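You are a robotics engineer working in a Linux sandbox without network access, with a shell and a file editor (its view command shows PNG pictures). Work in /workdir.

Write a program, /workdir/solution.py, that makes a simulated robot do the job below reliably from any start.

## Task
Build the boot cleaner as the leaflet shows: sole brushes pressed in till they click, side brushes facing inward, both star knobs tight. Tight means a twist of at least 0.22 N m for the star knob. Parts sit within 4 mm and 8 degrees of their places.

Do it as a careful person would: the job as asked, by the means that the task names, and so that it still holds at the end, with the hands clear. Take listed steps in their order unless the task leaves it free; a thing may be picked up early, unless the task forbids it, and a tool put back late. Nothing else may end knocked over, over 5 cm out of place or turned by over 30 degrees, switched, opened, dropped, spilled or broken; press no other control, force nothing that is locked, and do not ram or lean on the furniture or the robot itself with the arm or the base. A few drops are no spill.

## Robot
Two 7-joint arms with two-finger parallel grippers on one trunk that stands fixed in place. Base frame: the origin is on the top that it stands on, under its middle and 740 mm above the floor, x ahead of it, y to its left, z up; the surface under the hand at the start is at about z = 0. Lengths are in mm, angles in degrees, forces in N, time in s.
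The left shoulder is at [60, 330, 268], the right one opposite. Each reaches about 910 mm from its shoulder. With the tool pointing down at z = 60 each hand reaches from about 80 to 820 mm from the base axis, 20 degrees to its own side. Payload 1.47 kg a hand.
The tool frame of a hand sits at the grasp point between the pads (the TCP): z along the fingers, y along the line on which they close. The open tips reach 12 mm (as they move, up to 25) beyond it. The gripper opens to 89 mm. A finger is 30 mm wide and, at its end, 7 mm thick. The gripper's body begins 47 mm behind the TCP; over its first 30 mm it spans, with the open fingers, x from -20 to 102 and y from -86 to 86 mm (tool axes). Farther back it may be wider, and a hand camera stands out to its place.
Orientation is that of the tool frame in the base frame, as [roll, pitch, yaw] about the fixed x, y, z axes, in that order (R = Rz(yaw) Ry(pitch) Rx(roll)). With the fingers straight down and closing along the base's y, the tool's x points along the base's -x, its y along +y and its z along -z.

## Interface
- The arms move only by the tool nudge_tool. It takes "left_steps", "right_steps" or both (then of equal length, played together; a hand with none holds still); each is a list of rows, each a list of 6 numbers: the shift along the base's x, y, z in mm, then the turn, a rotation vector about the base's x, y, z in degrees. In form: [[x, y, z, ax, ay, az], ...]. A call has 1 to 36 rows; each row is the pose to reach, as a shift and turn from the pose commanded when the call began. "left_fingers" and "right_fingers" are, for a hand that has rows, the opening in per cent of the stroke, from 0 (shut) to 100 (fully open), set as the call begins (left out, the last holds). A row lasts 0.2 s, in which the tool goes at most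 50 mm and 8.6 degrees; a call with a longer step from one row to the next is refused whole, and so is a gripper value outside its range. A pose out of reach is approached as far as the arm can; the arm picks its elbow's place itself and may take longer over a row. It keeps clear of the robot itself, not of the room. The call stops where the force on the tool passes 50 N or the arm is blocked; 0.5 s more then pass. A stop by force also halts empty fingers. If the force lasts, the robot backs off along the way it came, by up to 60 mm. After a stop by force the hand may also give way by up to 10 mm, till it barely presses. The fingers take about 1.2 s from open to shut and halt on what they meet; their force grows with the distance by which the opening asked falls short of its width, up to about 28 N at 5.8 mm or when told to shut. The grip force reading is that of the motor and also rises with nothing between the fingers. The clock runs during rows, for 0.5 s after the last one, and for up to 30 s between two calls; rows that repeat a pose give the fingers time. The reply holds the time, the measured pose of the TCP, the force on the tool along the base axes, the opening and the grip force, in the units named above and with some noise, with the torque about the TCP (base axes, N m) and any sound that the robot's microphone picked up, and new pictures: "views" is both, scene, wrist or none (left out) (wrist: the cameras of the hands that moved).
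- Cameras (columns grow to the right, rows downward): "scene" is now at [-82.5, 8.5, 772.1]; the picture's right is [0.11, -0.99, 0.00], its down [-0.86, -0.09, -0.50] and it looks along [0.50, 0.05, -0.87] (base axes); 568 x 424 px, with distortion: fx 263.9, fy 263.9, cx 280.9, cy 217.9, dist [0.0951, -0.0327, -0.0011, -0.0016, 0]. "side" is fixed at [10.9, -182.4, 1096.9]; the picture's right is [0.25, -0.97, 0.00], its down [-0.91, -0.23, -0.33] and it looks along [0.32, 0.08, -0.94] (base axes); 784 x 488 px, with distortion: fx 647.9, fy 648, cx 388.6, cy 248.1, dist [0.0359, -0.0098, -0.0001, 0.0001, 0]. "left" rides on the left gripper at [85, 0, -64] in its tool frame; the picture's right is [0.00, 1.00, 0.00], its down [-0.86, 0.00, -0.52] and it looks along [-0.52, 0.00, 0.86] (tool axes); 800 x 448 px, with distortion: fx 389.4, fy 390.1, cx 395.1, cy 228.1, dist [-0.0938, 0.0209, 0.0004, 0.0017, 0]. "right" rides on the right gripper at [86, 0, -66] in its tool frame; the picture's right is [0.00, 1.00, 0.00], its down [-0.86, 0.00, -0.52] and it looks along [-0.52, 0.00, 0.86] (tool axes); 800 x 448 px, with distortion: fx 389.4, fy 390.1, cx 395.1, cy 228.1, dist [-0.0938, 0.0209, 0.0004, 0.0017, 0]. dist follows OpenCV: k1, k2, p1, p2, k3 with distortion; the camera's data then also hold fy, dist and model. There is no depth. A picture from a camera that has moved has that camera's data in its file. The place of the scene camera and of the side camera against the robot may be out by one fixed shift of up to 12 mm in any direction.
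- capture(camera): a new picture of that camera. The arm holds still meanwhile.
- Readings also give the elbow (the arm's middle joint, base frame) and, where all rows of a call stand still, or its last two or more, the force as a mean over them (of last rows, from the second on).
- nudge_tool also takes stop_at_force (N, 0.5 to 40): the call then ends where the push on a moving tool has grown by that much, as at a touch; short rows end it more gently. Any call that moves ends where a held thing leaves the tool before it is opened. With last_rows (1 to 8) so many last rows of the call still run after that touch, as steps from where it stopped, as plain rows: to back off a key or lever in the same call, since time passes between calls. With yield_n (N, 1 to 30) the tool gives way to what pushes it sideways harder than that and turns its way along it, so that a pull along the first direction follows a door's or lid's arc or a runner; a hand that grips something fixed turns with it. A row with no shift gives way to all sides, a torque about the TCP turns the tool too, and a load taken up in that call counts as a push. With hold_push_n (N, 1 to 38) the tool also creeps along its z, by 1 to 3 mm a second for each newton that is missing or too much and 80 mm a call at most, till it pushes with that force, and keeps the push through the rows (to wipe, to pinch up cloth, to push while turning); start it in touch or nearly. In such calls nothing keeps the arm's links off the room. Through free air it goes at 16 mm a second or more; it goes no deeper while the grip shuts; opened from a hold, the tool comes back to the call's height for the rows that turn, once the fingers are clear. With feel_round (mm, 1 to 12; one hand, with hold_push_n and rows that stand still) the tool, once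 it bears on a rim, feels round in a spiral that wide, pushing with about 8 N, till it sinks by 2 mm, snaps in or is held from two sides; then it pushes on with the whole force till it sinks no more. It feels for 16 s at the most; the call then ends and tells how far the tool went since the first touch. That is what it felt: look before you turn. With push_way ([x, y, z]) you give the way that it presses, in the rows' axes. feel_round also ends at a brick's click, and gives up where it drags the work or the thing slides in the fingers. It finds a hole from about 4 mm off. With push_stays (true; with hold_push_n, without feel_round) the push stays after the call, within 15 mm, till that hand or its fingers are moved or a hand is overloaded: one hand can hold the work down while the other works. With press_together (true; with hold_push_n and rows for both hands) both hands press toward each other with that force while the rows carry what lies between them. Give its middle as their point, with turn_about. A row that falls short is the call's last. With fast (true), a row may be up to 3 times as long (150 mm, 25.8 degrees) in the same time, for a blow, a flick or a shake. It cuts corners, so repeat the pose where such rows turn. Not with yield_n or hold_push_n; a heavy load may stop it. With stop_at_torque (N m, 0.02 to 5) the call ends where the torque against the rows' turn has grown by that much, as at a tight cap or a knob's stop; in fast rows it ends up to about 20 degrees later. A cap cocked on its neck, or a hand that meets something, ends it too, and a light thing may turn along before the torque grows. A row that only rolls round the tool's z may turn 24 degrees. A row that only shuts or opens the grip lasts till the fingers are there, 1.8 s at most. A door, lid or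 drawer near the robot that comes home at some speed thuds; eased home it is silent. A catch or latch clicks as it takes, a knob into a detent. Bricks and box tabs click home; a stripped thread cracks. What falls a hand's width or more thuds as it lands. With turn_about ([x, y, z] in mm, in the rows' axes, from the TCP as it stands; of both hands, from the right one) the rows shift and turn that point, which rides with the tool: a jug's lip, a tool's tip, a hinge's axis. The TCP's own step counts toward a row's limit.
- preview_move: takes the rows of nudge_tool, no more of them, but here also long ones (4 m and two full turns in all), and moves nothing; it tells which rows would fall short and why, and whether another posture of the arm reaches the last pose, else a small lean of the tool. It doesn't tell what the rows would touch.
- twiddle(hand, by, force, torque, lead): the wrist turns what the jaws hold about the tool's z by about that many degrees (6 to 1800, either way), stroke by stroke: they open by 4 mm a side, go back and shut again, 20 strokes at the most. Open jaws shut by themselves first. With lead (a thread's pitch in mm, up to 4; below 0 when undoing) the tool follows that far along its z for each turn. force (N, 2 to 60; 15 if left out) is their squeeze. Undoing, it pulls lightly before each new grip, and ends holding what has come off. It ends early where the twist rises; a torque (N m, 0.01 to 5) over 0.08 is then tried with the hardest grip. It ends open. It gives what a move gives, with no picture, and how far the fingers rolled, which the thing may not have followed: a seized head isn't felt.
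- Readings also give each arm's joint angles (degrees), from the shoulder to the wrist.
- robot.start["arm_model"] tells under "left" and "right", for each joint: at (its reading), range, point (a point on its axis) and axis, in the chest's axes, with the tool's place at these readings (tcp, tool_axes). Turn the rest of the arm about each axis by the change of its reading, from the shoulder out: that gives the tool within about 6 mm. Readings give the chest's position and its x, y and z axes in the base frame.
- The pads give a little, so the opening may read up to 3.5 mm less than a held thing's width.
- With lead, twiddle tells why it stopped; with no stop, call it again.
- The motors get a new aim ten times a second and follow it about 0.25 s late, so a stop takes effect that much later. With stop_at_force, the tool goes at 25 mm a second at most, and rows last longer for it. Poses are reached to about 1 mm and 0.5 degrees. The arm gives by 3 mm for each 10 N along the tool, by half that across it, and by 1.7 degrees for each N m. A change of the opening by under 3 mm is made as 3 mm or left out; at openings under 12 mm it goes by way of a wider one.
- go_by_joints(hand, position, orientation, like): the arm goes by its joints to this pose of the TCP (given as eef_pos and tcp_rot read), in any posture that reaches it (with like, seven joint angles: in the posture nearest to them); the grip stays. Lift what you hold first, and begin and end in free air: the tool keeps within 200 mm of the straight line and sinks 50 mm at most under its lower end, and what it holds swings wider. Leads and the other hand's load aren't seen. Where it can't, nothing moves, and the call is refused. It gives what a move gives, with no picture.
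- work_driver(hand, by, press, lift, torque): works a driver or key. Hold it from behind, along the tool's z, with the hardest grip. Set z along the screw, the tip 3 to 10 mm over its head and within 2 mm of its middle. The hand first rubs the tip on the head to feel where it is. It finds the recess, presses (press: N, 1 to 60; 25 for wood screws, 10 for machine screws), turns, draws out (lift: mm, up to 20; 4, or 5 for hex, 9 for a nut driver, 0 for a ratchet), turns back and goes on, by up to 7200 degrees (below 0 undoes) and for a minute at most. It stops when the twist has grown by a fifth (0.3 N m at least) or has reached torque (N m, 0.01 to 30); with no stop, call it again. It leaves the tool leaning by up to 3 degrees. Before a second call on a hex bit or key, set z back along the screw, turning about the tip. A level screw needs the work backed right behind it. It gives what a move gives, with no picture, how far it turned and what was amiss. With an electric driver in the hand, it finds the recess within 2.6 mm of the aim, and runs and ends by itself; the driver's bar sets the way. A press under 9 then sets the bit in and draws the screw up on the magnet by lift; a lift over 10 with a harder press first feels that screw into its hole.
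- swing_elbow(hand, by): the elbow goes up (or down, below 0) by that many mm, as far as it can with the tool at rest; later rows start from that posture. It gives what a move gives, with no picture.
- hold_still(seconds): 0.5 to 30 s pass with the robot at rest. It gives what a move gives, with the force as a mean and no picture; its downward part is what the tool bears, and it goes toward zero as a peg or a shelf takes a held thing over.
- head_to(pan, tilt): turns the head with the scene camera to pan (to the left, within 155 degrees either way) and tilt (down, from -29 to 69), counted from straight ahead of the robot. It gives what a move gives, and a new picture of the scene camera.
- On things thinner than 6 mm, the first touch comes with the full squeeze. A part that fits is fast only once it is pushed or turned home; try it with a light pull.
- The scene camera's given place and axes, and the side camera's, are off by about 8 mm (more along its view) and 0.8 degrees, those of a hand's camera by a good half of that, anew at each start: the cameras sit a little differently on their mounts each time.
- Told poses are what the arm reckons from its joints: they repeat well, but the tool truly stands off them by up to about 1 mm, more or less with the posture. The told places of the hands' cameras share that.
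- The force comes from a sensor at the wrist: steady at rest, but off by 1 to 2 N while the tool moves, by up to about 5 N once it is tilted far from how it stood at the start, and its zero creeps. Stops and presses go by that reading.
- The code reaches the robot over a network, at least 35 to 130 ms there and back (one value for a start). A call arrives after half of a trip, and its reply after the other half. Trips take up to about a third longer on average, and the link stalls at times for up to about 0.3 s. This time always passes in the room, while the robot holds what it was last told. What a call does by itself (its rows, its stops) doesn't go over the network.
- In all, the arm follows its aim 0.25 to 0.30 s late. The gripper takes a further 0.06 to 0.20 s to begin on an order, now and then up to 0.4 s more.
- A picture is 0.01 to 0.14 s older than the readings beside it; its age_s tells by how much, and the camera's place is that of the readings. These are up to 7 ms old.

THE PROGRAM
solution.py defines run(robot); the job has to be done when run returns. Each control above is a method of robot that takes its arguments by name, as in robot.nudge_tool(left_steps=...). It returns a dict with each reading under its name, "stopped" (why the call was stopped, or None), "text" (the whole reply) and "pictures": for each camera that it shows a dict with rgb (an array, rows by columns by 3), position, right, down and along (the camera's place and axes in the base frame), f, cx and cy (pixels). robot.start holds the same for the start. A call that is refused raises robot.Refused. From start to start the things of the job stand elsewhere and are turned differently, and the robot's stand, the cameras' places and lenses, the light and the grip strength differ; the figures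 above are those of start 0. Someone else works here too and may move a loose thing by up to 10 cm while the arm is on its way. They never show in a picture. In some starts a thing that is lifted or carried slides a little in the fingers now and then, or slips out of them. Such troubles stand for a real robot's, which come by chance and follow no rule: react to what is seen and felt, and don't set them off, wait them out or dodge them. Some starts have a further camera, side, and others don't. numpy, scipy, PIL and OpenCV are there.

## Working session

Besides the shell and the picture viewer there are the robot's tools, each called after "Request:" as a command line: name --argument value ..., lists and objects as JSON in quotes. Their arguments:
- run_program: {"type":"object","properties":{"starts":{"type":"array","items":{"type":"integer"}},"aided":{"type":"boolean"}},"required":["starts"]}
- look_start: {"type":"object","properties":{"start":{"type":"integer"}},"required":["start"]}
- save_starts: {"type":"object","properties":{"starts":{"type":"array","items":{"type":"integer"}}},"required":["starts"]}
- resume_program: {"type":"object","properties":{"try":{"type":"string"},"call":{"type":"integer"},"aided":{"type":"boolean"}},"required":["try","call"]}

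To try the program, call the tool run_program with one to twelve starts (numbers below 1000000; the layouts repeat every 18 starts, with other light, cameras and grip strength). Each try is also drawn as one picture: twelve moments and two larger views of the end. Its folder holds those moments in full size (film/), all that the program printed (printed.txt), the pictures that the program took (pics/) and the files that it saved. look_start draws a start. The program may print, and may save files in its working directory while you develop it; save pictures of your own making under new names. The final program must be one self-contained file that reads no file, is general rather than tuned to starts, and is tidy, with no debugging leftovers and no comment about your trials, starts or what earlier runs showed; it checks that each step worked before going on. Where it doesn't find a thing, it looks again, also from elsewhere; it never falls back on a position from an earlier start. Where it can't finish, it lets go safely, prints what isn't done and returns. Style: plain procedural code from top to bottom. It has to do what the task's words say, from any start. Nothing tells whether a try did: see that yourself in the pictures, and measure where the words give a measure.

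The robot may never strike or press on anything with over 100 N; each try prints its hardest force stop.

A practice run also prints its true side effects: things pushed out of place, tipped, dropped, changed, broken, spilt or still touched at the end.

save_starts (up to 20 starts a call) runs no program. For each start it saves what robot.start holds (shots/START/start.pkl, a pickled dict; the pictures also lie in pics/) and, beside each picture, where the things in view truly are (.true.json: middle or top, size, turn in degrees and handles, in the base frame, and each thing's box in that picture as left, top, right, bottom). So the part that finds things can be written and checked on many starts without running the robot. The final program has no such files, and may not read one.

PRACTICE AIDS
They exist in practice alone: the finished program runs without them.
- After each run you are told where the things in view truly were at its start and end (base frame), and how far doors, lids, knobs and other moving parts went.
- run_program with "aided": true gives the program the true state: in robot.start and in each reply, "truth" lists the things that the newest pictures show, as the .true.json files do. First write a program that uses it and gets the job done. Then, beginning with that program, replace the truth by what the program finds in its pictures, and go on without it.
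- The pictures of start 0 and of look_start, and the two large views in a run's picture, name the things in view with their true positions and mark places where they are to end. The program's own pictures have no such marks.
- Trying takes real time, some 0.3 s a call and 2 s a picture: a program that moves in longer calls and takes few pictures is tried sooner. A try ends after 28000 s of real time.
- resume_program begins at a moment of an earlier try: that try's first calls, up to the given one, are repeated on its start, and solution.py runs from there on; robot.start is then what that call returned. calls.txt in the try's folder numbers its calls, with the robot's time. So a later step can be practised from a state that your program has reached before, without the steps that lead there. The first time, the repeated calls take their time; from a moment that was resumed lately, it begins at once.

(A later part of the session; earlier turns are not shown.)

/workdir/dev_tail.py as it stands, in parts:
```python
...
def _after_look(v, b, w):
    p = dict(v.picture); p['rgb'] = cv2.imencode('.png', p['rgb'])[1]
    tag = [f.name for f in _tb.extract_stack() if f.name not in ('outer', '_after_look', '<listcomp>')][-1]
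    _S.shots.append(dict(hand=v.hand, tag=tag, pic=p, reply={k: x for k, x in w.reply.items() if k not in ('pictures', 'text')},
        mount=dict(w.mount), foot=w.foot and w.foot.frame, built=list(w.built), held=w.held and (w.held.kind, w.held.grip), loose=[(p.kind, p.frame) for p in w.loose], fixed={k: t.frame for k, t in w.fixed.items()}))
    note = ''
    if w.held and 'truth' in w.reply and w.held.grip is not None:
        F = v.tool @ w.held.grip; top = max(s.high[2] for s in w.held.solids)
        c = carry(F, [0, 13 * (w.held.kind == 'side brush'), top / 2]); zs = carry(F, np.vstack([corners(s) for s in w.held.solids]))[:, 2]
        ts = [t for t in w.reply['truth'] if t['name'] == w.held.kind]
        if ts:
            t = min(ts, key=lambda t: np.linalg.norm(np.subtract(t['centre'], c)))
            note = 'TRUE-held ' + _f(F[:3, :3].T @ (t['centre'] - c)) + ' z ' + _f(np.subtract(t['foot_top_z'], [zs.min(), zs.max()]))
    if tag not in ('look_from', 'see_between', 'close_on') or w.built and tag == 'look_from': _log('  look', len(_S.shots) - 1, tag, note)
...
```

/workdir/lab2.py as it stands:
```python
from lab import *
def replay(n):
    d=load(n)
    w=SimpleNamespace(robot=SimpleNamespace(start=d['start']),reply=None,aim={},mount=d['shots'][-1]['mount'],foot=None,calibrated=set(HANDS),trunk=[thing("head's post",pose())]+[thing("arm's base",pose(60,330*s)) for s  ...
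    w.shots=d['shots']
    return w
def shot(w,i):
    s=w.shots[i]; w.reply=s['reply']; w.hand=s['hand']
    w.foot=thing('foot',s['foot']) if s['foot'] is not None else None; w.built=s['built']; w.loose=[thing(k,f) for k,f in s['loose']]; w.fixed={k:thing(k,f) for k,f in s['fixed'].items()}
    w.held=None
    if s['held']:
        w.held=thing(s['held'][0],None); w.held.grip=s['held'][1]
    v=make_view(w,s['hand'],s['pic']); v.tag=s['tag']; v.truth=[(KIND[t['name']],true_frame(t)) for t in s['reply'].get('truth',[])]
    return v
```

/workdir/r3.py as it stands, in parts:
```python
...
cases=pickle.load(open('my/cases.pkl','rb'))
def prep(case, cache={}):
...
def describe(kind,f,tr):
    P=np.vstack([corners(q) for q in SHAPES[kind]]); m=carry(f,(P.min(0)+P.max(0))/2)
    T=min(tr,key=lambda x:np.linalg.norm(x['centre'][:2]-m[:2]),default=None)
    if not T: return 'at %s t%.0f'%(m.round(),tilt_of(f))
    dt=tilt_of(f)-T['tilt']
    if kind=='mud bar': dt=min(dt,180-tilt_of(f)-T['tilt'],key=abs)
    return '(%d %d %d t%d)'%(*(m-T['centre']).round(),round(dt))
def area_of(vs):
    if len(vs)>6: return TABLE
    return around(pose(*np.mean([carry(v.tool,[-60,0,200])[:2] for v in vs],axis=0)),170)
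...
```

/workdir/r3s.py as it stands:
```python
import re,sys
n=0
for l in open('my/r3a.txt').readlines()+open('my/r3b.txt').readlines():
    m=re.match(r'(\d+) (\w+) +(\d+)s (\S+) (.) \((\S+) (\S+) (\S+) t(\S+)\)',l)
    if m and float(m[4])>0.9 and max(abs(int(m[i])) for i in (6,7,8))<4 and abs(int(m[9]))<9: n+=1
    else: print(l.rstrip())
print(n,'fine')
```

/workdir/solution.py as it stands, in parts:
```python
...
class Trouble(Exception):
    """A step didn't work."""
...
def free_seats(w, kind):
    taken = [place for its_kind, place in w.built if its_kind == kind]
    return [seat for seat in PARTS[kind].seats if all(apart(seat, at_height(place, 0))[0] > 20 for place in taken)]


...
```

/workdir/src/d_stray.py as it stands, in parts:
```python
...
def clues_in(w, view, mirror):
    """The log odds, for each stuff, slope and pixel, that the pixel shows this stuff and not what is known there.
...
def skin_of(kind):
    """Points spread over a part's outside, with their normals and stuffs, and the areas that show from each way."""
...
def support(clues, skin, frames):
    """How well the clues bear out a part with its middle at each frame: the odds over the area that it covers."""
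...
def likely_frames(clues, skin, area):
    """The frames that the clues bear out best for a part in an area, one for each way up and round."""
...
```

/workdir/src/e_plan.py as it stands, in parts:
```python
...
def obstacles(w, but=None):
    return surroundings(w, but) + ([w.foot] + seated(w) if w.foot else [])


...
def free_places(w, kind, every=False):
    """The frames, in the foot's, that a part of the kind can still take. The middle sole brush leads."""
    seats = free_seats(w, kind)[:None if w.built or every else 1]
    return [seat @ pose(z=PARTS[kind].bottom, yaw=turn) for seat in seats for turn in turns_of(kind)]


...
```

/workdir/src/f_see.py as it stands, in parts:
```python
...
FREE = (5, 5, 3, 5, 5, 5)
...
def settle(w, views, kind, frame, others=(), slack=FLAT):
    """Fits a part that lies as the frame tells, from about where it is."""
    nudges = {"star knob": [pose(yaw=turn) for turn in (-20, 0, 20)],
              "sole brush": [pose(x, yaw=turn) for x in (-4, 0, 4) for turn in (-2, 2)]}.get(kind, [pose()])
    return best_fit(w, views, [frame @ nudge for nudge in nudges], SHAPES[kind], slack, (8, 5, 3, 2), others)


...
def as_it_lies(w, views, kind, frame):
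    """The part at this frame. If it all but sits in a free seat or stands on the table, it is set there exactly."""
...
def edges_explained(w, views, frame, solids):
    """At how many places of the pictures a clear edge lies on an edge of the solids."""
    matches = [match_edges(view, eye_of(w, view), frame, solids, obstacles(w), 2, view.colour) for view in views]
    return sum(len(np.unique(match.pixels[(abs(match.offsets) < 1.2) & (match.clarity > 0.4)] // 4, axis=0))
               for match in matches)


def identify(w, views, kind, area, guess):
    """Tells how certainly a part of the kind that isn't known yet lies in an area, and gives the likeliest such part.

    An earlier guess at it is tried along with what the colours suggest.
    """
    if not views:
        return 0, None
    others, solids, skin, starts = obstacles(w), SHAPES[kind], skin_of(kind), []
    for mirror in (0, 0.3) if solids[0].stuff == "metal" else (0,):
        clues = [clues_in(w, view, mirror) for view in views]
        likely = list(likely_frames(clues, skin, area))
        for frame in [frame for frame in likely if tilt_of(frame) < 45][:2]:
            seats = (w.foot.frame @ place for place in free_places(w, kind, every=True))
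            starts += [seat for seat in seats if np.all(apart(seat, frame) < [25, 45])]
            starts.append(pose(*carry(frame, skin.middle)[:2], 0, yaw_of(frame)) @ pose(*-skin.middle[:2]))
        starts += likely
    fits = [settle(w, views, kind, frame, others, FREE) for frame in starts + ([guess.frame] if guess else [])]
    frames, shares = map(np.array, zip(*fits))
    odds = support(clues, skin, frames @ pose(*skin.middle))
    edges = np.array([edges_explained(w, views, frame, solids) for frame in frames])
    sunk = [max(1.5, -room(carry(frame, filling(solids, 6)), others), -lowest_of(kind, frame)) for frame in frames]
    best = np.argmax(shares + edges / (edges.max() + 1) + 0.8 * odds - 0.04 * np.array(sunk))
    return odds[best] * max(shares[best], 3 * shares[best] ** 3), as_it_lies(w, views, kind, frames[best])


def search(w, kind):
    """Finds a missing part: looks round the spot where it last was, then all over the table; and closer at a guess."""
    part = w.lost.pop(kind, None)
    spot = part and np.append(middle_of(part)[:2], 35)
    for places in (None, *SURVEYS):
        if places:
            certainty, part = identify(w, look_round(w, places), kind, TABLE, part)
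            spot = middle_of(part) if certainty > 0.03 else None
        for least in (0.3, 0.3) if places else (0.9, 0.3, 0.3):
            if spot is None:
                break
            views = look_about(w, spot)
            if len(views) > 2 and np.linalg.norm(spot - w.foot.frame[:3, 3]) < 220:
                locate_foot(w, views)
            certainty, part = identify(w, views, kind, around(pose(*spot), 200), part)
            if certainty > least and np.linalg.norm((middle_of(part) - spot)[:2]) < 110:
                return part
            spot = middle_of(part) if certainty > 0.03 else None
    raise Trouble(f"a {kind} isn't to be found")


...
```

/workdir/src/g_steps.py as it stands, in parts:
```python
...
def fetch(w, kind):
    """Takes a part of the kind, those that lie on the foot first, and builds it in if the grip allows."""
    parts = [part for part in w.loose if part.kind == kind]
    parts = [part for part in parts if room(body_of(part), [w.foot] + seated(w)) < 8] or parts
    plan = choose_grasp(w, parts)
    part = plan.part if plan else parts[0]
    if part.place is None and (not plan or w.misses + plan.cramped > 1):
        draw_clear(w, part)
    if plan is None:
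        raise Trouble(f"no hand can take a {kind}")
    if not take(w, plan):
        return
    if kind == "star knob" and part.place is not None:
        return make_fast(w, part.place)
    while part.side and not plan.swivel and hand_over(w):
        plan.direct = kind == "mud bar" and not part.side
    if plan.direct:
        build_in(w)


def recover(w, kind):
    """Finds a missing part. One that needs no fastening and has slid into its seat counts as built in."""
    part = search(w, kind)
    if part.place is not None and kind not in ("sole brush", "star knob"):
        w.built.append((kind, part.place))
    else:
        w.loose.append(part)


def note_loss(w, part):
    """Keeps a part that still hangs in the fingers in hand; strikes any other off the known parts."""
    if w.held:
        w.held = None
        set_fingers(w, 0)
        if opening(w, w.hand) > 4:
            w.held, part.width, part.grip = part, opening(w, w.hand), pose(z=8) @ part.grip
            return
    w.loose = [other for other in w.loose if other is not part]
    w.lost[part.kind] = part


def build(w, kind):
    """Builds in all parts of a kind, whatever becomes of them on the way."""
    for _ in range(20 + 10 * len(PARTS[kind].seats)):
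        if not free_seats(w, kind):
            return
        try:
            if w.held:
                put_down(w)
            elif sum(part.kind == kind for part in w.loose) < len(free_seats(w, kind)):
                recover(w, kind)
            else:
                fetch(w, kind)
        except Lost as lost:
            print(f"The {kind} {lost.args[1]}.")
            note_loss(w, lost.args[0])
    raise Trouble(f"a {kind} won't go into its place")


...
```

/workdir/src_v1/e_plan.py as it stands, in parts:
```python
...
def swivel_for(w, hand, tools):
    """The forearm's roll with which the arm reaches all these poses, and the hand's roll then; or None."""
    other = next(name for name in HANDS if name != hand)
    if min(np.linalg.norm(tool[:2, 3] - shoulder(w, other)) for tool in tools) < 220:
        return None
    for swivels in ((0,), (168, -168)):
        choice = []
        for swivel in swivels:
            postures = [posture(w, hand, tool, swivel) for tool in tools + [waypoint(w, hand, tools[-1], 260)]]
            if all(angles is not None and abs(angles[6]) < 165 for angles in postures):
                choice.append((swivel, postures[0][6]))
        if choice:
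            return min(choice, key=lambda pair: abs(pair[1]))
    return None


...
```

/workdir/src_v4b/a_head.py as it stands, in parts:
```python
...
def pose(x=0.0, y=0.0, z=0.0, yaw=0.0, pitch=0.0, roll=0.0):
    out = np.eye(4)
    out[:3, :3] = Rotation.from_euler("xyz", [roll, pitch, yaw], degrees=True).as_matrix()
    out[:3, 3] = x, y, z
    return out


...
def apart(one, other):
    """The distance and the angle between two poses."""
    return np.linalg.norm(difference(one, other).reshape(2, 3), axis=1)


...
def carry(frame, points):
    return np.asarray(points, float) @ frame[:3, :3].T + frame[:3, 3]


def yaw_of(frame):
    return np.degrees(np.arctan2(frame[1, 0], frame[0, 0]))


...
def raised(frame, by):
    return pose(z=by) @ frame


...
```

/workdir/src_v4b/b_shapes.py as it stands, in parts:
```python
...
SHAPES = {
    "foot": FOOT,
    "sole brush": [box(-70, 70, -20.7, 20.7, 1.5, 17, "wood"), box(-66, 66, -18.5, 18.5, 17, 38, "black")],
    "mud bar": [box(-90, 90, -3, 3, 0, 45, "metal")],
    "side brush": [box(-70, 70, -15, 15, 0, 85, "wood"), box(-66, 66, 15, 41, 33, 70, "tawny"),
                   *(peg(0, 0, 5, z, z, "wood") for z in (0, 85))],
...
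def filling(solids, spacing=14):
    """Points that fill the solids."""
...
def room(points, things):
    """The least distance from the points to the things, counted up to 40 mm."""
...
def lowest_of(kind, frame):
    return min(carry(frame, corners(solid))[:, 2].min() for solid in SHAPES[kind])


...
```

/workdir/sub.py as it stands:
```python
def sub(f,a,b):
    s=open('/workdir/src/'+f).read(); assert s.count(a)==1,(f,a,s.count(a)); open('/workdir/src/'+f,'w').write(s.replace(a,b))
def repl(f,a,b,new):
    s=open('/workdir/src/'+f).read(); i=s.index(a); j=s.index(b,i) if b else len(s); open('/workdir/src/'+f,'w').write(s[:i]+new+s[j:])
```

View /workdir/my/v.png

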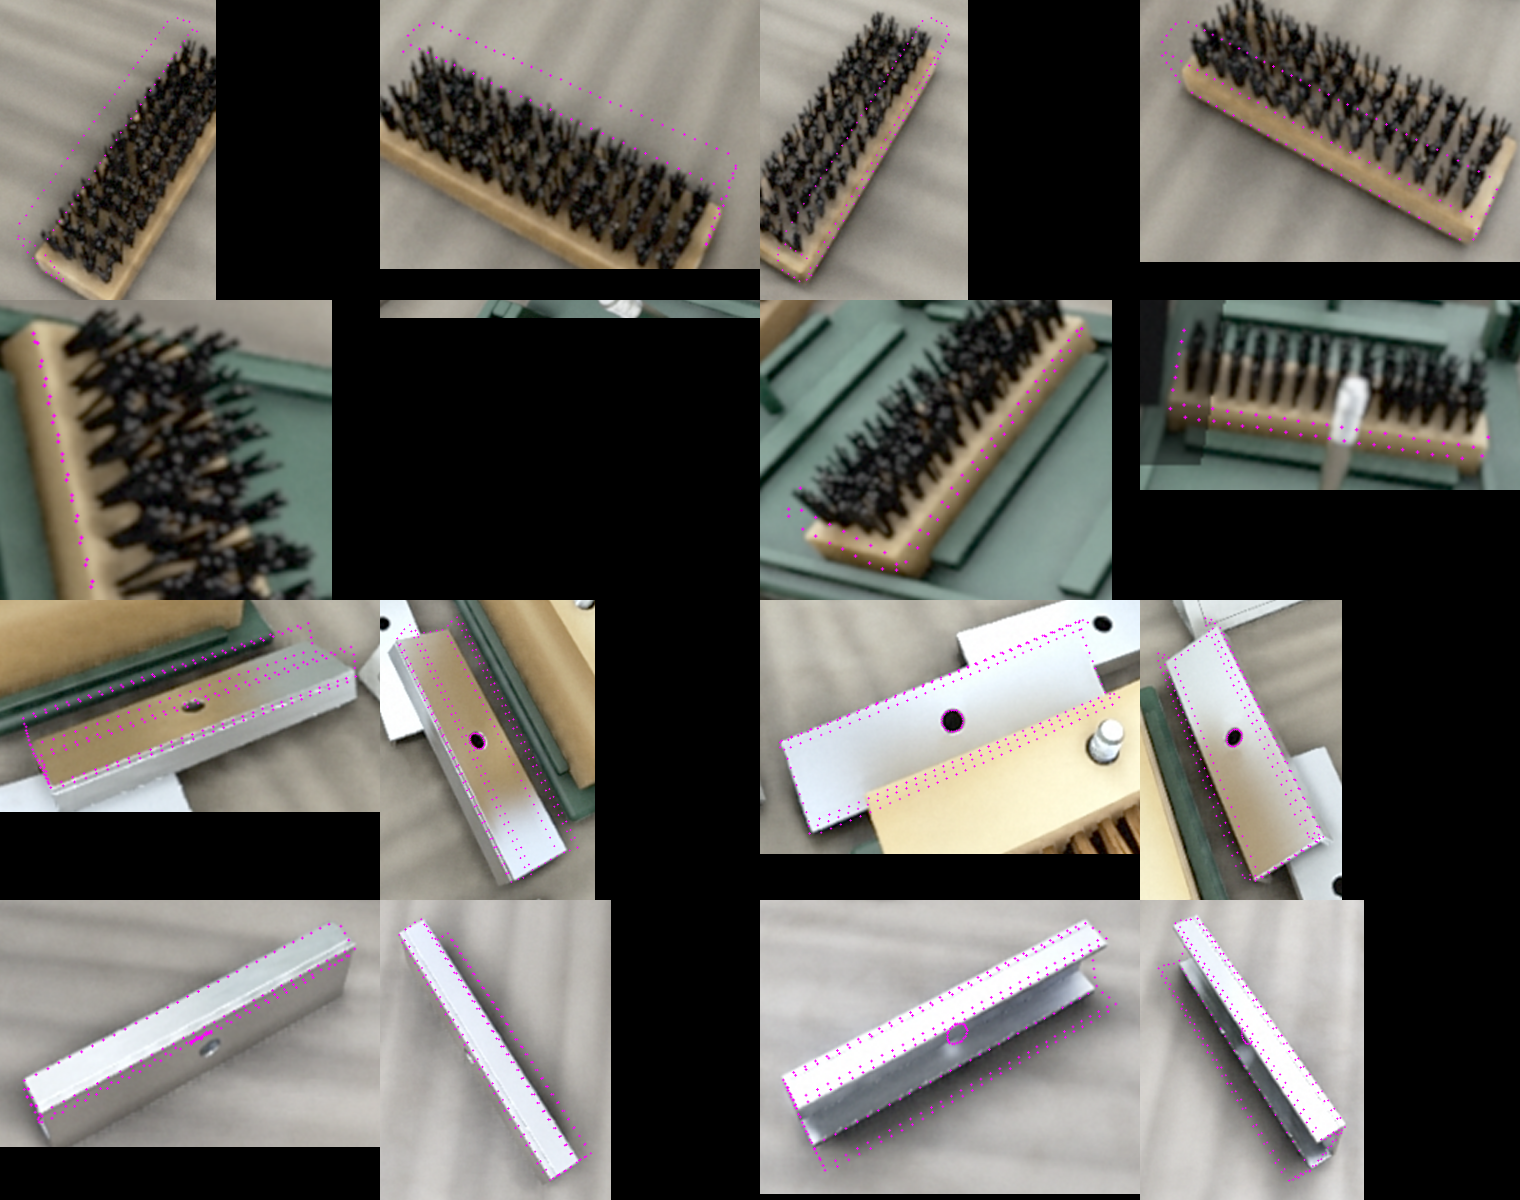

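```bash
cd /workdir; cat > r11.py <<'E'
from r3 import *
for c in map(int,sys.argv[1:]):
    C=cases[c]; kind=C['kind']; w,vs=prep(C); skin=skin_of(kind); others=obstacles(w)
    clues=[clues_in(w,v,0.3*(SHAPES[kind][0].stuff=='metal')) for v in vs]
    L=list(likely_frames(clues,skin,area_of(vs)))
    T=C['truth'][0]; tf=pose(*T['centre'][:2],T['foot_top_z'][0],T['yaw']-90)
    print(c,kind,[ (k,f[:3,3].round()) for k,f in [(p.kind,p.frame) for p in w.loose] if k==kind], len(w.built))
    for f in L+[tf]:
        g,sh=settle(w,vs,kind,f,others,FREE)
        o=support(clues,skin,np.array([f,g])@pose(*skin.middle))
        print('  ',describe(kind,f,C['truth']),'%.2f'%o[0],'->',describe(kind,g,C['truth']),'%.2f sh %.2f e %d'%(o[1],sh,edges_explained(w,vs,g,SHAPES[kind])))
E
python3 r11.py 82 97; grep -A1 "identify" runs/026_start50/log.txt | head -4;  grep -A1 "identify" runs/027_start59/log.txt | head -4
```

```text
82 sole brush [('sole brush', array([ 222., -353.,    0.]))] 1
   (2 0 -1 t1) 2.27 -> (2 3 -4 t20) 0.51 sh 0.78 e 210
   (2 0 -1 t0) 2.27 -> (2 3 -4 t22) 0.48 sh 0.76 e 222
   (5 1 1 t7) 2.02 -> (2 3 -4 t21) 0.50 sh 0.77 e 210
   (3 0 4 t16) 1.91 -> (2 3 -4 t21) 0.55 sh 0.76 e 211
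   (2 5 3 t81) 1.03 -> (2 5 5 t82) 0.99 sh 0.45 e 180
   (5 4 3 t81) 1.01 -> (2 5 4 t81) 0.95 sh 0.48 e 180
   (4 0 -1 t177) -0.86 -> (7 1 -5 t174) -1.90 sh 0.47 e 251
   (5 -4 -1 t178) -0.92 -> (5 -7 0 t165) -1.31 sh 0.47 e 210
   (0 0 1 t0) 2.08 -> (2 3 -4 t20) 0.60 sh 0.78 e 210
97 sole brush [('sole brush', array([105., 215.,   0.])), ('sole brush', array([ 248., -189.,    0.]))] 0
   (0 4 -1 t41) 0.94 -> (-1 5 10 t33) 0.61 sh 0.73 e 86
   (6 9 6 t30) 0.83 -> (1 2 3 t14) 0.66 sh 0.54 e 76
   (12 16 6 t49) 0.78 -> (16 15 11 t42) 0.54 sh 0.56 e 90
   (13 19 13 t45) 0.69 -> (18 25 24 t41) 0.30 sh 0.70 e 68
   (1 9 3 t67) 0.64 -> (2 23 21 t60) 0.27 sh 0.56 e 68
   (12 14 11 t104) 0.43 -> (9 14 8 t93) 0.32 sh 0.51 e 70
   (15 13 4 t133) 0.05 -> (10 16 9 t137) -0.09 sh 0.54 e 102
   (15 20 10 t143) 0.02 -> (10 16 11 t142) -0.17 sh 0.58 e 106
   (0 0 1 t0) 0.76 -> (1 -1 5 t1) 0.51 sh 0.66 e 74
 275.1   identify sole brush 4 0.47 ('[350 283 6 172 20]', False, False)
 275.1     TRUTH mine [351 290 24] true ([349.0, 287.0, 19.0], -98.0, 0)
--
 298.6   identify sole brush 4 1.26 ('[351 291 0 172 0]', True, False)
 141.8   identify sole brush 4 0.81 ('[334 8 8 -178 26]', False, False)
 141.8     TRUTH mine [334 -1 26] true ([334.0, 1.0, 32.0], 92.0, 0)
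--
 162.9   identify sole brush 4 1.41 ('[334 3 13 -178 0]', True, True)
```

```bash
cd /workdir; python3 - <<'E'
from sub import *
repl('f_see.py','def identify(','def search(','''def resting_near(w, skin, frame):
    """The frames near this one in which a part would lie flat on the table or sit in a free seat."""
    roll = 90 * round(np.degrees(np.arctan2(frame[2, 1], frame[2, 2])) / 90)
    flat = pose(*carry(frame, skin.middle), yaw_of(frame), 0, roll) @ pose(*-skin.middle)
    seats = [w.foot.frame @ place for place in free_places(w, skin.kind, every=True)]
    return [raised(flat, -lowest_of(skin.kind, flat))] + [at for at in seats if np.all(apart(at, frame) < [25, 45])]


def identify(w, views, kind, area, guess):
    """Tells how certainly a part of the kind that isn't known yet lies in an area, and gives the likeliest such part.

    An earlier guess at it is tried along with what the colours suggest.
    """
    if not views:
        return 0, None
    others, solids, skin, starts = obstacles(w), SHAPES[kind], skin_of(kind), [guess.frame] if guess else []
    for mirror in (0, 0.3) if solids[0].stuff == "metal" else (0,):
        clues = [clues_in(w, view, mirror) for view in views]
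        starts += list(likely_frames(clues, skin, area))
    fits = [settle(w, views, kind, frame, others, FREE) for frame in starts]
    fits += [settle(w, views, kind, frame, others) for start in starts for frame in resting_near(w, skin, start)]
    frames, shares = map(np.array, zip(*fits))
    odds = support(clues, skin, frames @ pose(*skin.middle))
    edges = np.array([edges_explained(w, views, frame, solids) for frame in frames])
    sunk = [max(1.5, -room(carry(frame, filling(solids, 6)), others), -lowest_of(kind, frame)) for frame in frames]
    best = np.argmax(shares + edges / (edges.max() + 1) + 0.8 * odds - 0.04 * np.array(sunk))
    return odds[best] * max(shares[best], 3 * shares[best] ** 3), as_it_lies(w, views, kind, frames[best])


''')
E
export OMP_NUM_THREADS=1; (python3 r3.py r 0 90 > my/r3a.txt 2>&1 &  python3 r3.py r 90 200 > my/r3b.txt 2>&1; wait); python3 r3s.py;  cat my/r3a.txt my/r3b.txt | awk '{print $3}' | sort -n | tail -1
```

```text
Still running in the background as job /tmp/bash_jobs.1000/5e2fd9bf5cc0 (pid 6327).
```

```bash
cat /tmp/bash_jobs.1000/5e2fd9bf5cc0/stdout
```

```text
4 sole 10s 4.16 - (1 1 -7 t-1)
6 sole 9s 4.65 - at [ 225. -150.   18.] t180
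19 mud  6s 6.36 - (1 0 4 t-10)
25 rain 9s 0.55 - (-1 0 1 t0)
26 rain 19s 0.44 - (-1 -1 -1 t2)
38 star 9s 2.00 - at [213. -45.  12.] t178
39 star 21s 2.59 - at [ 374. -188.   12.] t179
46 rain 8s 2.02 - at [530. 299.   8.] t180
49 star 8s 0.01 - (-3 1 12 t70)
51 mud  5s 0.75 - (2 0 -1 t0)
55 rain 6s 0.79 - (1 2 0 t1)
56 rain 15s 0.68 - (2 1 0 t0)
58 star 7s -0.30 - (11 -4 -96 t90)
61 sole 15s 0.67 - (4 4 -6 t-2)
73 rain 8s 2.25 - at [382.  37.   8.] t180
97 sole 9s 0.72 - (-1 5 10 t33)
110 rain 9s 0.88 - (1 0 0 t0)
111 rain 9s 3.62 - at [573. 221.   8.] t180
114 star 8s 0.20 - (-4 8 1 t-16)
124 sole 8s 5.49 - at [404. 240.  18.] t179
137 rain 8s 0.24 - (0 5 11 t127)
138 rain 17s 0.14 - (0 6 12 t134)
139 mud  6s 0.77 S (0 0 0 t0)
140 mud  11s 0.03 E (-179 477 -12 t0)
144 sole 8s 2.21 E (5 2 1 t0)
149 rain 8s 0.54 - (1 0 0 t0)
155 star 7s 2.79 - at [ 368. -229.   12.] t180
163 star 8s 1.53 - at [406. -64.  12.] t180
142 fine
21s
```

```bash
cd /workdir; python3 - <<'E'
from sub import *
sub('f_see.py','''    raise Trouble(f"a {kind} isn't to be found")
''','''    return None
''')
sub('g_steps.py','''    parts = [part for part in w.loose if part.kind == kind]
''','''    parts = [part for part in w.loose if part.kind == kind]
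    if not parts:
        raise Trouble(f"a {kind} isn't to be found")
''')
repl('g_steps.py','def recover(','def note_loss(','''def recover(w, kind):
    """Tells whether a missing part is found. One that needs no fastening and has slid into its seat is built in."""
    part = search(w, kind)
    if part is None:
        return False
    if part.place is not None and kind not in ("sole brush", "star knob"):
        w.built.append((kind, part.place))
    else:
        w.loose.append(part)
    return True


''')
sub('g_steps.py','''            elif sum(part.kind == kind for part in w.loose) < len(free_seats(w, kind)):
                recover(w, kind)
            else:
''','''            elif sum(part.kind == kind for part in w.loose) >= len(free_seats(w, kind)) or not recover(w, kind):
''')
E
./mk.sh; cat inj_tail.py >> solution.py
```

```text
1826 solution.py
```

Request:
run_program --starts '[36,38,40,41,42,44,47]' --aided true

```text
start 36: the program ran to its end; ended at 1997 s after 1262 calls; force stops 2, the hardest at 84 N; side effects: none; picture: runs/030_start36/film.png
truly, at the start (base frame, mm): boot cleaner foot middle [373.0, 59.0, 55.0], turned -94.0 degrees; side brush middle [650.0, 74.0, 43.0], turned 7.0 degrees; rain cover middle [318.0, -249.0, 8.0], turned -86.0 degrees; side brush middle [339.0, -177.0, 43.0], turned -90.0 degrees; rain cover middle [157.0, -6.0, 8.0], turned 61.0 degrees; mud bar middle [546.0, 21.0, 29.0], turned -92.0 degrees; sole brush middle [307.0, 291.0, 19.0], turned -80.0 degrees; sole brush middle [450.0, 451.0, 19.0], turned -13.0 degrees; sole brush middle [250.0, -342.0, 19.0], turned 70.0 degrees; star knob middle [595.0, 213.0, 12.0], turned 60.0 degrees; star knob middle [180.0, -148.0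, 12.0], turned -79.0 degrees; slotted rest middle [546.0, 21.0, 9.0], turned -92.0 degrees; boot cleaner leaflet middle [574.0, -327.0, 133.0], turned -90.0 degrees
truly, at the end (base frame, mm): boot cleaner foot middle [372.0, 60.0, 55.0], turned -94.0 degrees; side brush middle [386.0, 154.0, 55.0], turned -94.0 degrees; rain cover middle [371.0, -48.0, 92.0], turned -94.0 degrees; side brush middle [372.0, -36.0, 55.0], turned 86.0 degrees; rain cover middle [386.0, 167.0, 92.0], turned 86.0 degrees; mud bar middle [292.0, 67.0, 35.0], turned -94.0 degrees; sole brush middle [383.0, 115.0, 31.0], turned -94.0 degrees; sole brush middle [379.0, 60.0, 31.0], turned -94.0 degrees; sole brush middle [374.0, 4.0, 31.0], turned -94.0 degrees; star knob middle [387.0, 167.0, 112.0], turned -88.0 degrees; star knob middle [371.0, -48.0, 112.0], turned -19.0 degrees
The sole brush slipped in the fingers.
The sole brush was dropped on purpose.
The sole brush has been set down for a new look.
The sole brush has been set down for a new look.
The sole brush has been set down for a new look.
The sole brush was dropped on purpose.
The sole brush has been set down for a new look.
The mud bar was dropped on purpose.
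The mud bar has been set down for a new look.
The side brush has been set down for a new look.
The rain cover slipped in the fingers.
The rain cover slipped in the fingers.
The star knob was dropped on purpose.
The star knob was dropped on purpose.
The star knob has been set down for a new look.
The star knob has been set down for a new look.
The boot cleaner is built.
pictures 194 real s 3804 cpu 288

start 38: the program ran to its end; ended at 1233 s after 735 calls; force stops 0; side effects: none; picture: runs/030_start38/film.png
truly, at the start (base frame, mm): boot cleaner foot middle [372.0, -20.0, 55.0], turned -92.0 degrees; side brush middle [516.0, 252.0, 43.0], turned -35.0 degrees; rain cover middle [264.0, -256.0, 8.0], turned 75.0 degrees; side brush middle [485.0, -288.0, 43.0], turned 5.0 degrees; rain cover middle [111.0, 144.0, 8.0], turned 65.0 degrees; mud bar middle [554.0, 5.0, 29.0], turned -104.0 degrees; sole brush middle [139.0, -20.0, 19.0], turned 40.0 degrees; sole brush middle [317.0, 281.0, 19.0], turned -14.0 degrees; sole brush middle [306.0, -461.0, 19.0], turned -138.0 degrees; star knob middle [394.0, 160.0, 12.0], turned -137.0 degrees; star knob middle [172.0, -129.0, 12.0], turned -92.0 degrees; boot cleaner leaflet middle [660.0, -345.0, 133.0], turned -91.0 degrees; slotted rest middle [554.0, 5.0, 9.0], turned -104.0 degrees
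truly, at the end (base frame, mm): boot cleaner foot middle [372.0, -20.0, 55.0], turned -92.0 degrees; side brush middle [516.0, 252.0, 43.0], turned -35.0 degrees; rain cover middle [264.0, -256.0, 8.0], turned 75.0 degrees; side brush middle [485.0, -288.0, 43.0], turned 5.0 degrees; rain cover middle [106.0, 146.0, 8.0], turned 66.0 degrees; mud bar middle [554.0, 5.0, 29.0], turned -104.0 degrees; sole brush middle [379.0, -20.0, 31.0], turned 88.0 degrees; sole brush middle [377.0, -76.0, 31.0], turned 87.0 degrees; sole brush middle [330.0, 277.0, 19.0], turned 19.0 degrees; star knob middle [394.0, 160.0, 12.0], turned -137.0 degrees; star knob middle [172.0, -129.0, 12.0], turned -92.0 degrees
The sole brush slipped in the fingers.
The sole brush was dropped on purpose.
The sole brush has been set down for a new look.
The sole brush was dropped on purpose.
The sole brush has been set down for a new look.
The sole brush has been set down for a new look.
The sole brush has been set down for a new look.
The sole brush has been set down for a new look.
The sole brush slipped in the fingers.
The sole brush couldn't be gripped as it lies.
The sole brush has been set down for a new look.
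The sole brush has been set down for a new look.
The sole brush has been set down for a new look.
The sole brush slipped in the fingers.
The sole brush has been set down for a new look.
The sole brush has been set down for a new look.
The sole brush slipped in the fingers.
Stopped, since a sole brush won't go into its place.
Not built in: 1 sole brush, 1 mud bar, 2 side brush, 2 rain cover, 2 star knob.
pictures 138 real s 2324 cpu 262

start 40: the program ran to its end; ended at 1868 s after 1073 calls; force stops 0; side effects: none; picture: runs/030_start40/film.png
truly, at the start (base frame, mm): boot cleaner foot middle [370.0, 110.0, 55.0], turned -90.0 degrees; side brush middle [441.0, 377.0, 43.0], turned -136.0 degrees; rain cover middle [146.0, -165.0, 8.0], turned 104.0 degrees; side brush middle [398.0, -198.0, 43.0], turned -2.0 degrees; rain cover middle [148.0, 208.0, 8.0], turned -155.0 degrees; mud bar middle [514.0, 133.0, 29.0], turned -102.0 degrees; sole brush middle [209.0, 392.0, 19.0], turned 76.0 degrees; sole brush middle [258.0, 548.0, 19.0], turned -44.0 degrees; sole brush middle [227.0, -75.0, 19.0], turned -90.0 degrees; star knob middle [235.0, 186.0, 12.0], turned -74.0 degrees; star knob middle [165.0, 54.0, 12.0], turned -79.0 degrees; slotted rest middle [514.0, 133.0, 9.0], turned -102.0 degrees; boot cleaner leaflet middle [596.0, -214.0, 133.0], turned -88.0 degrees
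truly, at the end (base frame, mm): boot cleaner foot middle [369.0, 110.0, 55.0], turned -90.0 degrees; side brush middle [376.0, 206.0, 55.0], turned -90.0 degrees; rain cover middle [378.0, 1.0, 92.0], turned 89.0 degrees; side brush middle [378.0, 15.0, 55.0], turned 89.0 degrees; rain cover middle [376.0, 219.0, 92.0], turned 90.0 degrees; mud bar middle [288.0, 109.0, 35.0], turned 90.0 degrees; sole brush middle [376.0, 54.0, 31.0], turned -89.0 degrees; sole brush middle [376.0, 110.0, 31.0], turned -90.0 degrees; sole brush middle [376.0, 166.0, 31.0], turned 91.0 degrees; star knob middle [375.0, 218.0, 112.0], turned -28.0 degrees; star knob middle [377.0, 2.0, 112.0], turned 161.0 degrees
The sole brush was dropped on purpose.
The sole brush has been set down for a new look.
The sole brush was dropped on purpose.
The mud bar has been set down for a new look.
The mud bar was dropped on purpose.
The mud bar was dropped on purpose.
The mud bar slipped in the fingers.
The mud bar has been set down for a new look.
The side brush slipped in the fingers.
The side brush has been set down for a new look.
The rain cover was dropped on purpose.
The rain cover has been set down for a new look.
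The rain cover slipped in the fingers.
The star knob was dropped on purpose.
The star knob has been set down for a new look.
The star knob isn't where it was.
The star knob has been set down for a new look.
The boot cleaner is built.
pictures 173 real s 3578 cpu 309

start 41: the program ran to its end; ended at 1663 s after 845 calls; force stops 0; side effects: none; picture: runs/030_start41/film.png
truly, at the start (base frame, mm): boot cleaner foot middle [328.0, 1.0, 55.0], turned -88.0 degrees; side brush middle [550.0, 182.0, 43.0], turned -168.0 degrees; rain cover middle [179.0, -321.0, 8.0], turned -16.0 degrees; side brush middle [383.0, -307.0, 43.0], turned -14.0 degrees; rain cover middle [120.0, 59.0, 8.0], turned 159.0 degrees; mud bar middle [463.0, 16.0, 29.0], turned -91.0 degrees; sole brush middle [104.0, 208.0, 19.0], turned -97.0 degrees; sole brush middle [314.0, 245.0, 19.0], turned -154.0 degrees; sole brush middle [248.0, -189.0, 19.0], turned -77.0 degrees; star knob middle [326.0, 370.0, 12.0], turned 61.0 degrees; star knob middle [167.0, -103.0, 12.0], turned -56.0 degrees; slotted rest middle [463.0, 16.0, 9.0], turned -91.0 degrees; boot cleaner leaflet middle [605.0, -281.0, 133.0], turned -89.0 degrees
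truly, at the end (base frame, mm): boot cleaner foot middle [328.0, 1.0, 55.0], turned -88.0 degrees; side brush middle [331.0, 97.0, 55.0], turned -88.0 degrees; rain cover middle [339.0, -107.0, 92.0], turned 91.0 degrees; side brush middle [337.0, -94.0, 54.0], turned 91.0 degrees; rain cover middle [332.0, 110.0, 92.0], turned 92.0 degrees; mud bar middle [247.0, 0.0, 35.0], turned -88.0 degrees; sole brush middle [333.0, 57.0, 31.0], turned -88.0 degrees; sole brush middle [335.0, 1.0, 31.0], turned 92.0 degrees; sole brush middle [336.0, -55.0, 31.0], turned -88.0 degrees; star knob middle [331.0, 109.0, 112.0], turned -15.0 degrees; star knob middle [338.0, -107.0, 112.0], turned -144.0 degrees
The mud bar was dropped on purpose.
The mud bar has been set down for a new look.
The mud bar was dropped on purpose.
The mud bar couldn't be gripped as it lies.
The mud bar had to be drawn clear.
The mud bar has been set down for a new look.
The mud bar has been set down for a new look.
The side brush was dropped on purpose.
The rain cover has been set down for a new look.
The rain cover was dropped on purpose.
The rain cover has been set down for a new look.
The star knob was dropped on purpose.
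The star knob has been set down for a new look.
The star knob has been set down for a new look.
The star knob has been set down for a new look.
The boot cleaner is built.
pictures 150 real s 3183 cpu 240

start 42: the program ran to its end; ended at 2298 s after 1262 calls; force stops 1, the hardest at 50 N; side effects: none; picture: runs/030_start42/film.png
truly, at the start (base frame, mm): boot cleaner foot middle [366.0, 100.0, 55.0], turned -90.0 degrees; side brush middle [568.0, 260.0, 43.0], turned -85.0 degrees; rain cover middle [131.0, 46.0, 8.0], turned 28.0 degrees; side brush middle [451.0, -181.0, 43.0], turned -151.0 degrees; rain cover middle [217.0, 178.0, 8.0], turned 3.0 degrees; mud bar middle [498.0, 72.0, 29.0], turned -93.0 degrees; sole brush middle [272.0, 340.0, 19.0], turned 78.0 degrees; sole brush middle [385.0, 496.0, 19.0], turned -132.0 degrees; sole brush middle [261.0, -93.0, 19.0], turned -90.0 degrees; star knob middle [125.0, 236.0, 12.0], turned 6.0 degrees; star knob middle [266.0, -199.0, 12.0], turned 1.0 degrees; slotted rest middle [498.0, 72.0, 9.0], turned -93.0 degrees; boot cleaner leaflet middle [664.0, -217.0, 133.0], turned -89.0 degrees
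truly, at the end (base frame, mm): boot cleaner foot middle [367.0, 100.0, 55.0], turned -90.0 degrees; side brush middle [372.0, 195.0, 55.0], turned -90.0 degrees; rain cover middle [374.0, 208.0, 92.0], turned -90.0 degrees; side brush middle [374.0, 5.0, 55.0], turned 90.0 degrees; rain cover middle [374.0, -8.0, 92.0], turned -90.0 degrees; mud bar middle [285.0, 99.0, 35.0], turned -90.0 degrees; sole brush middle [373.0, 156.0, 31.0], turned 90.0 degrees; sole brush middle [373.0, 100.0, 31.0], turned -90.0 degrees; sole brush middle [373.0, 44.0, 31.0], turned 89.0 degrees; star knob middle [373.0, 208.0, 112.0], turned 38.0 degrees; star knob middle [373.0, -8.0, 112.0], turned -11.0 degrees
The sole brush slipped in the fingers.
The sole brush couldn't be gripped as it lies.
The sole brush isn't fast in its seat.
The sole brush slipped in the fingers.
The rain cover slipped in the fingers.
The rain cover has been set down for a new look.
The rain cover has been set down for a new look.
The rain cover was dropped on purpose.
The rain cover slipped in the fingers.
The rain cover has been set down for a new look.
The rain cover slipped in the fingers.
The rain cover has been set down for a new look.
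The star knob was dropped on purpose.
The star knob was dropped on purpose.
The star knob couldn't be gripped as it lies.
The star knob has been set down for a new look.
The star knob has been set down for a new look.
The star knob has been set down for a new look.
The star knob has been set down for a new look.
The boot cleaner is built.
pictures 227 real s 4383 cpu 400

start 44: the program ran to its end; ended at 1686 s after 900 calls; force stops 0; side effects: none; picture: runs/030_start44/film.png
truly, at the start (base frame, mm): boot cleaner foot middle [373.0, 112.0, 55.0], turned -92.0 degrees; side brush middle [638.0, 299.0, 43.0], turned 15.0 degrees; rain cover middle [169.0, -24.0, 8.0], turned -11.0 degrees; side brush middle [435.0, -153.0, 43.0], turned -16.0 degrees; rain cover middle [204.0, 331.0, 8.0], turned 81.0 degrees; mud bar middle [535.0, 225.0, 29.0], turned -99.0 degrees; sole brush middle [184.0, 474.0, 19.0], turned 118.0 degrees; sole brush middle [422.0, 409.0, 19.0], turned -118.0 degrees; sole brush middle [297.0, -181.0, 19.0], turned -41.0 degrees; star knob middle [310.0, 483.0, 12.0], turned -171.0 degrees; star knob middle [194.0, 261.0, 12.0], turned 71.0 degrees; slotted rest middle [535.0, 225.0, 9.0], turned -99.0 degrees; boot cleaner leaflet middle [633.0, -181.0, 133.0], turned -96.0 degrees
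truly, at the end (base frame, mm): boot cleaner foot middle [373.0, 112.0, 55.0], turned -92.0 degrees; side brush middle [377.0, 17.0, 55.0], turned 88.0 degrees; rain cover middle [377.0, 4.0, 92.0], turned -92.0 degrees; side brush middle [382.0, 207.0, 55.0], turned -92.0 degrees; rain cover middle [384.0, 220.0, 92.0], turned -92.0 degrees; mud bar middle [293.0, 116.0, 35.0], turned -92.0 degrees; sole brush middle [378.0, 56.0, 31.0], turned -91.0 degrees; sole brush middle [379.0, 112.0, 31.0], turned -92.0 degrees; sole brush middle [381.0, 168.0, 31.0], turned 89.0 degrees; star knob middle [383.0, 220.0, 112.0], turned 100.0 degrees; star knob middle [376.0, 4.0, 112.0], turned -19.0 degrees
The mud bar was dropped on purpose.
The mud bar has been set down for a new look.
The mud bar was dropped on purpose.
The side brush was dropped on purpose.
The side brush has been set down for a new look.
The side brush has been set down for a new look.
The side brush was dropped on purpose.
The side brush has been set down for a new look.
The rain cover was dropped on purpose.
The rain cover was dropped on purpose.
The star knob was dropped on purpose.
The star knob has been set down for a new look.
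The star knob was dropped on purpose.
The star knob has been set down for a new look.
The star knob has been set down for a new look.
The boot cleaner is built.
pictures 154 real s 3134 cpu 241

start 47: the program ran to its end; ended at 1368 s after 772 calls; force stops 0; side effects: none; picture: runs/030_start47/film.png
truly, at the start (base frame, mm): boot cleaner foot middle [374.0, 92.0, 55.0], turned -92.0 degrees; side brush middle [645.0, 83.0, 43.0], turned 101.0 degrees; rain cover middle [284.0, -193.0, 8.0], turned 88.0 degrees; side brush middle [484.0, -155.0, 43.0], turned -168.0 degrees; rain cover middle [217.0, 68.0, 8.0], turned 14.0 degrees; mud bar middle [516.0, 52.0, 29.0], turned -87.0 degrees; sole brush middle [256.0, 273.0, 19.0], turned 91.0 degrees; sole brush middle [306.0, 486.0, 19.0], turned -31.0 degrees; sole brush middle [333.0, -367.0, 19.0], turned -91.0 degrees; star knob middle [278.0, 342.0, 12.0], turned -19.0 degrees; star knob middle [111.0, -16.0, 12.0], turned -34.0 degrees; slotted rest middle [516.0, 52.0, 9.0], turned -87.0 degrees; boot cleaner leaflet middle [658.0, -245.0, 133.0], turned -89.0 degrees
truly, at the end (base frame, mm): boot cleaner foot middle [374.0, 92.0, 55.0], turned -92.0 degrees; side brush middle [383.0, 187.0, 55.0], turned -92.0 degrees; rain cover middle [385.0, 200.0, 92.0], turned 88.0 degrees; side brush middle [377.0, -4.0, 55.0], turned 88.0 degrees; rain cover middle [378.0, -17.0, 93.0], turned -92.0 degrees; mud bar middle [293.0, 93.0, 35.0], turned 89.0 degrees; sole brush middle [382.0, 147.0, 31.0], turned 88.0 degrees; sole brush middle [381.0, 91.0, 31.0], turned -91.0 degrees; sole brush middle [379.0, 35.0, 31.0], turned -92.0 degrees; star knob middle [384.0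, 199.0, 112.0], turned -76.0 degrees; star knob middle [766.0, 124.0, 14.0], turned -108.0 degrees
The mud bar was dropped on purpose.
The mud bar has been set down for a new look.
The side brush was dropped on purpose.
The side brush has been set down for a new look.
The side brush has been set down for a new look.
The rain cover was dropped on purpose.
The rain cover has been set down for a new look.
The star knob was dropped on purpose.
The star knob has been set down for a new look.
The star knob has been set down for a new look.
The star knob has been set down for a new look.
The star knob was dropped on purpose.
Stopped, since a star knob isn't to be found.
Not built in: 1 star knob.
pictures 152 real s 2706 cpu 250
```

```bash
cd /workdir; cp -r src src_v4c; for r in 36 42; do echo == $r; grep -n "passes\|50 N\|force on the tool pass\|blocked\|overload" runs/030_start$r/log.txt | cut -c1-170; grep "    reply" runs/030_start$r/log.txt | grep -v " F  \| F heard\|heard:\|o [0-9.]*  *\(u [-0-9.]*\)\?$" | cut -c1-170 | head; done
```

```text
== 36
586:1267.5     reply l [677.3 248.2 206.7] err [-19 -64 -7] F [-0 1 -2] o 0.0  the force on the tool passed its limit at 84 N (t  
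589:1270.3     reply l [676.8 239.7 245.7] err [-19 -73 1] F [-0 -0 -2] o 0.0  the force on the tool passed its limit at 66 N (t  
 148.7     reply l [485.4 234.6 147.7] err [70 122 -8] F [0 0 -0] o 12.1  the held thing left the tool; the commanded pose   u 115.1
1121.0     reply r [366.8 -146.2 105.4] err [-3 -9 -20] F [0 0 -1] o 8.8  the held thing left the tool; the commanded pose   u 78.5
1160.4     reply r [367.0 -135.1 111.6] err [-4 -86 -39] F [0 1 -1] o 0.0  the held thing left the tool; the commanded pose   u 85.2
1267.5     reply l [677.3 248.2 206.7] err [-19 -64 -7] F [-0 1 -2] o 0.0  the force on the tool passed its limit at 84 N (t  
1270.3     reply l [676.8 239.7 245.7] err [-19 -73 1] F [-0 -0 -2] o 0.0  the force on the tool passed its limit at 66 N (t  
== 42
74: 348.7     reply l [374.2 155.2 77.2] err [0 0 0] F [1 0 -1] o 0.0  the force on the tool passed its limit at 50 N (t  
 348.7     reply l [374.2 155.2 77.2] err [0 0 0] F [1 0 -1] o 0.0  the force on the tool passed its limit at 50 N (t  
 441.8     reply l [231.5 -33.2 89.0] err [-172 -78 -48] F [1 -0 -1] o 14.9  the held thing left the tool; the commanded pose   u 56.7
 642.1     reply r [196.7 51.3 57.9] err [-178 60 -93] F [-0 0 0] o 0.0  the held thing left the tool; the commanded pose   u 31.1
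1033.6     reply l [202.3 119.1 46.2] err [-124 144 -104] F [-0 0 -0] o 0.0  the held thing left the tool; the commanded pose   u 19.5
1202.4     reply r [407.5 -168.9 46.6] err [123 -27 -65] F [-0 0 0] o 0.0  the held thing left the tool; the commanded pose   u 39.6
```

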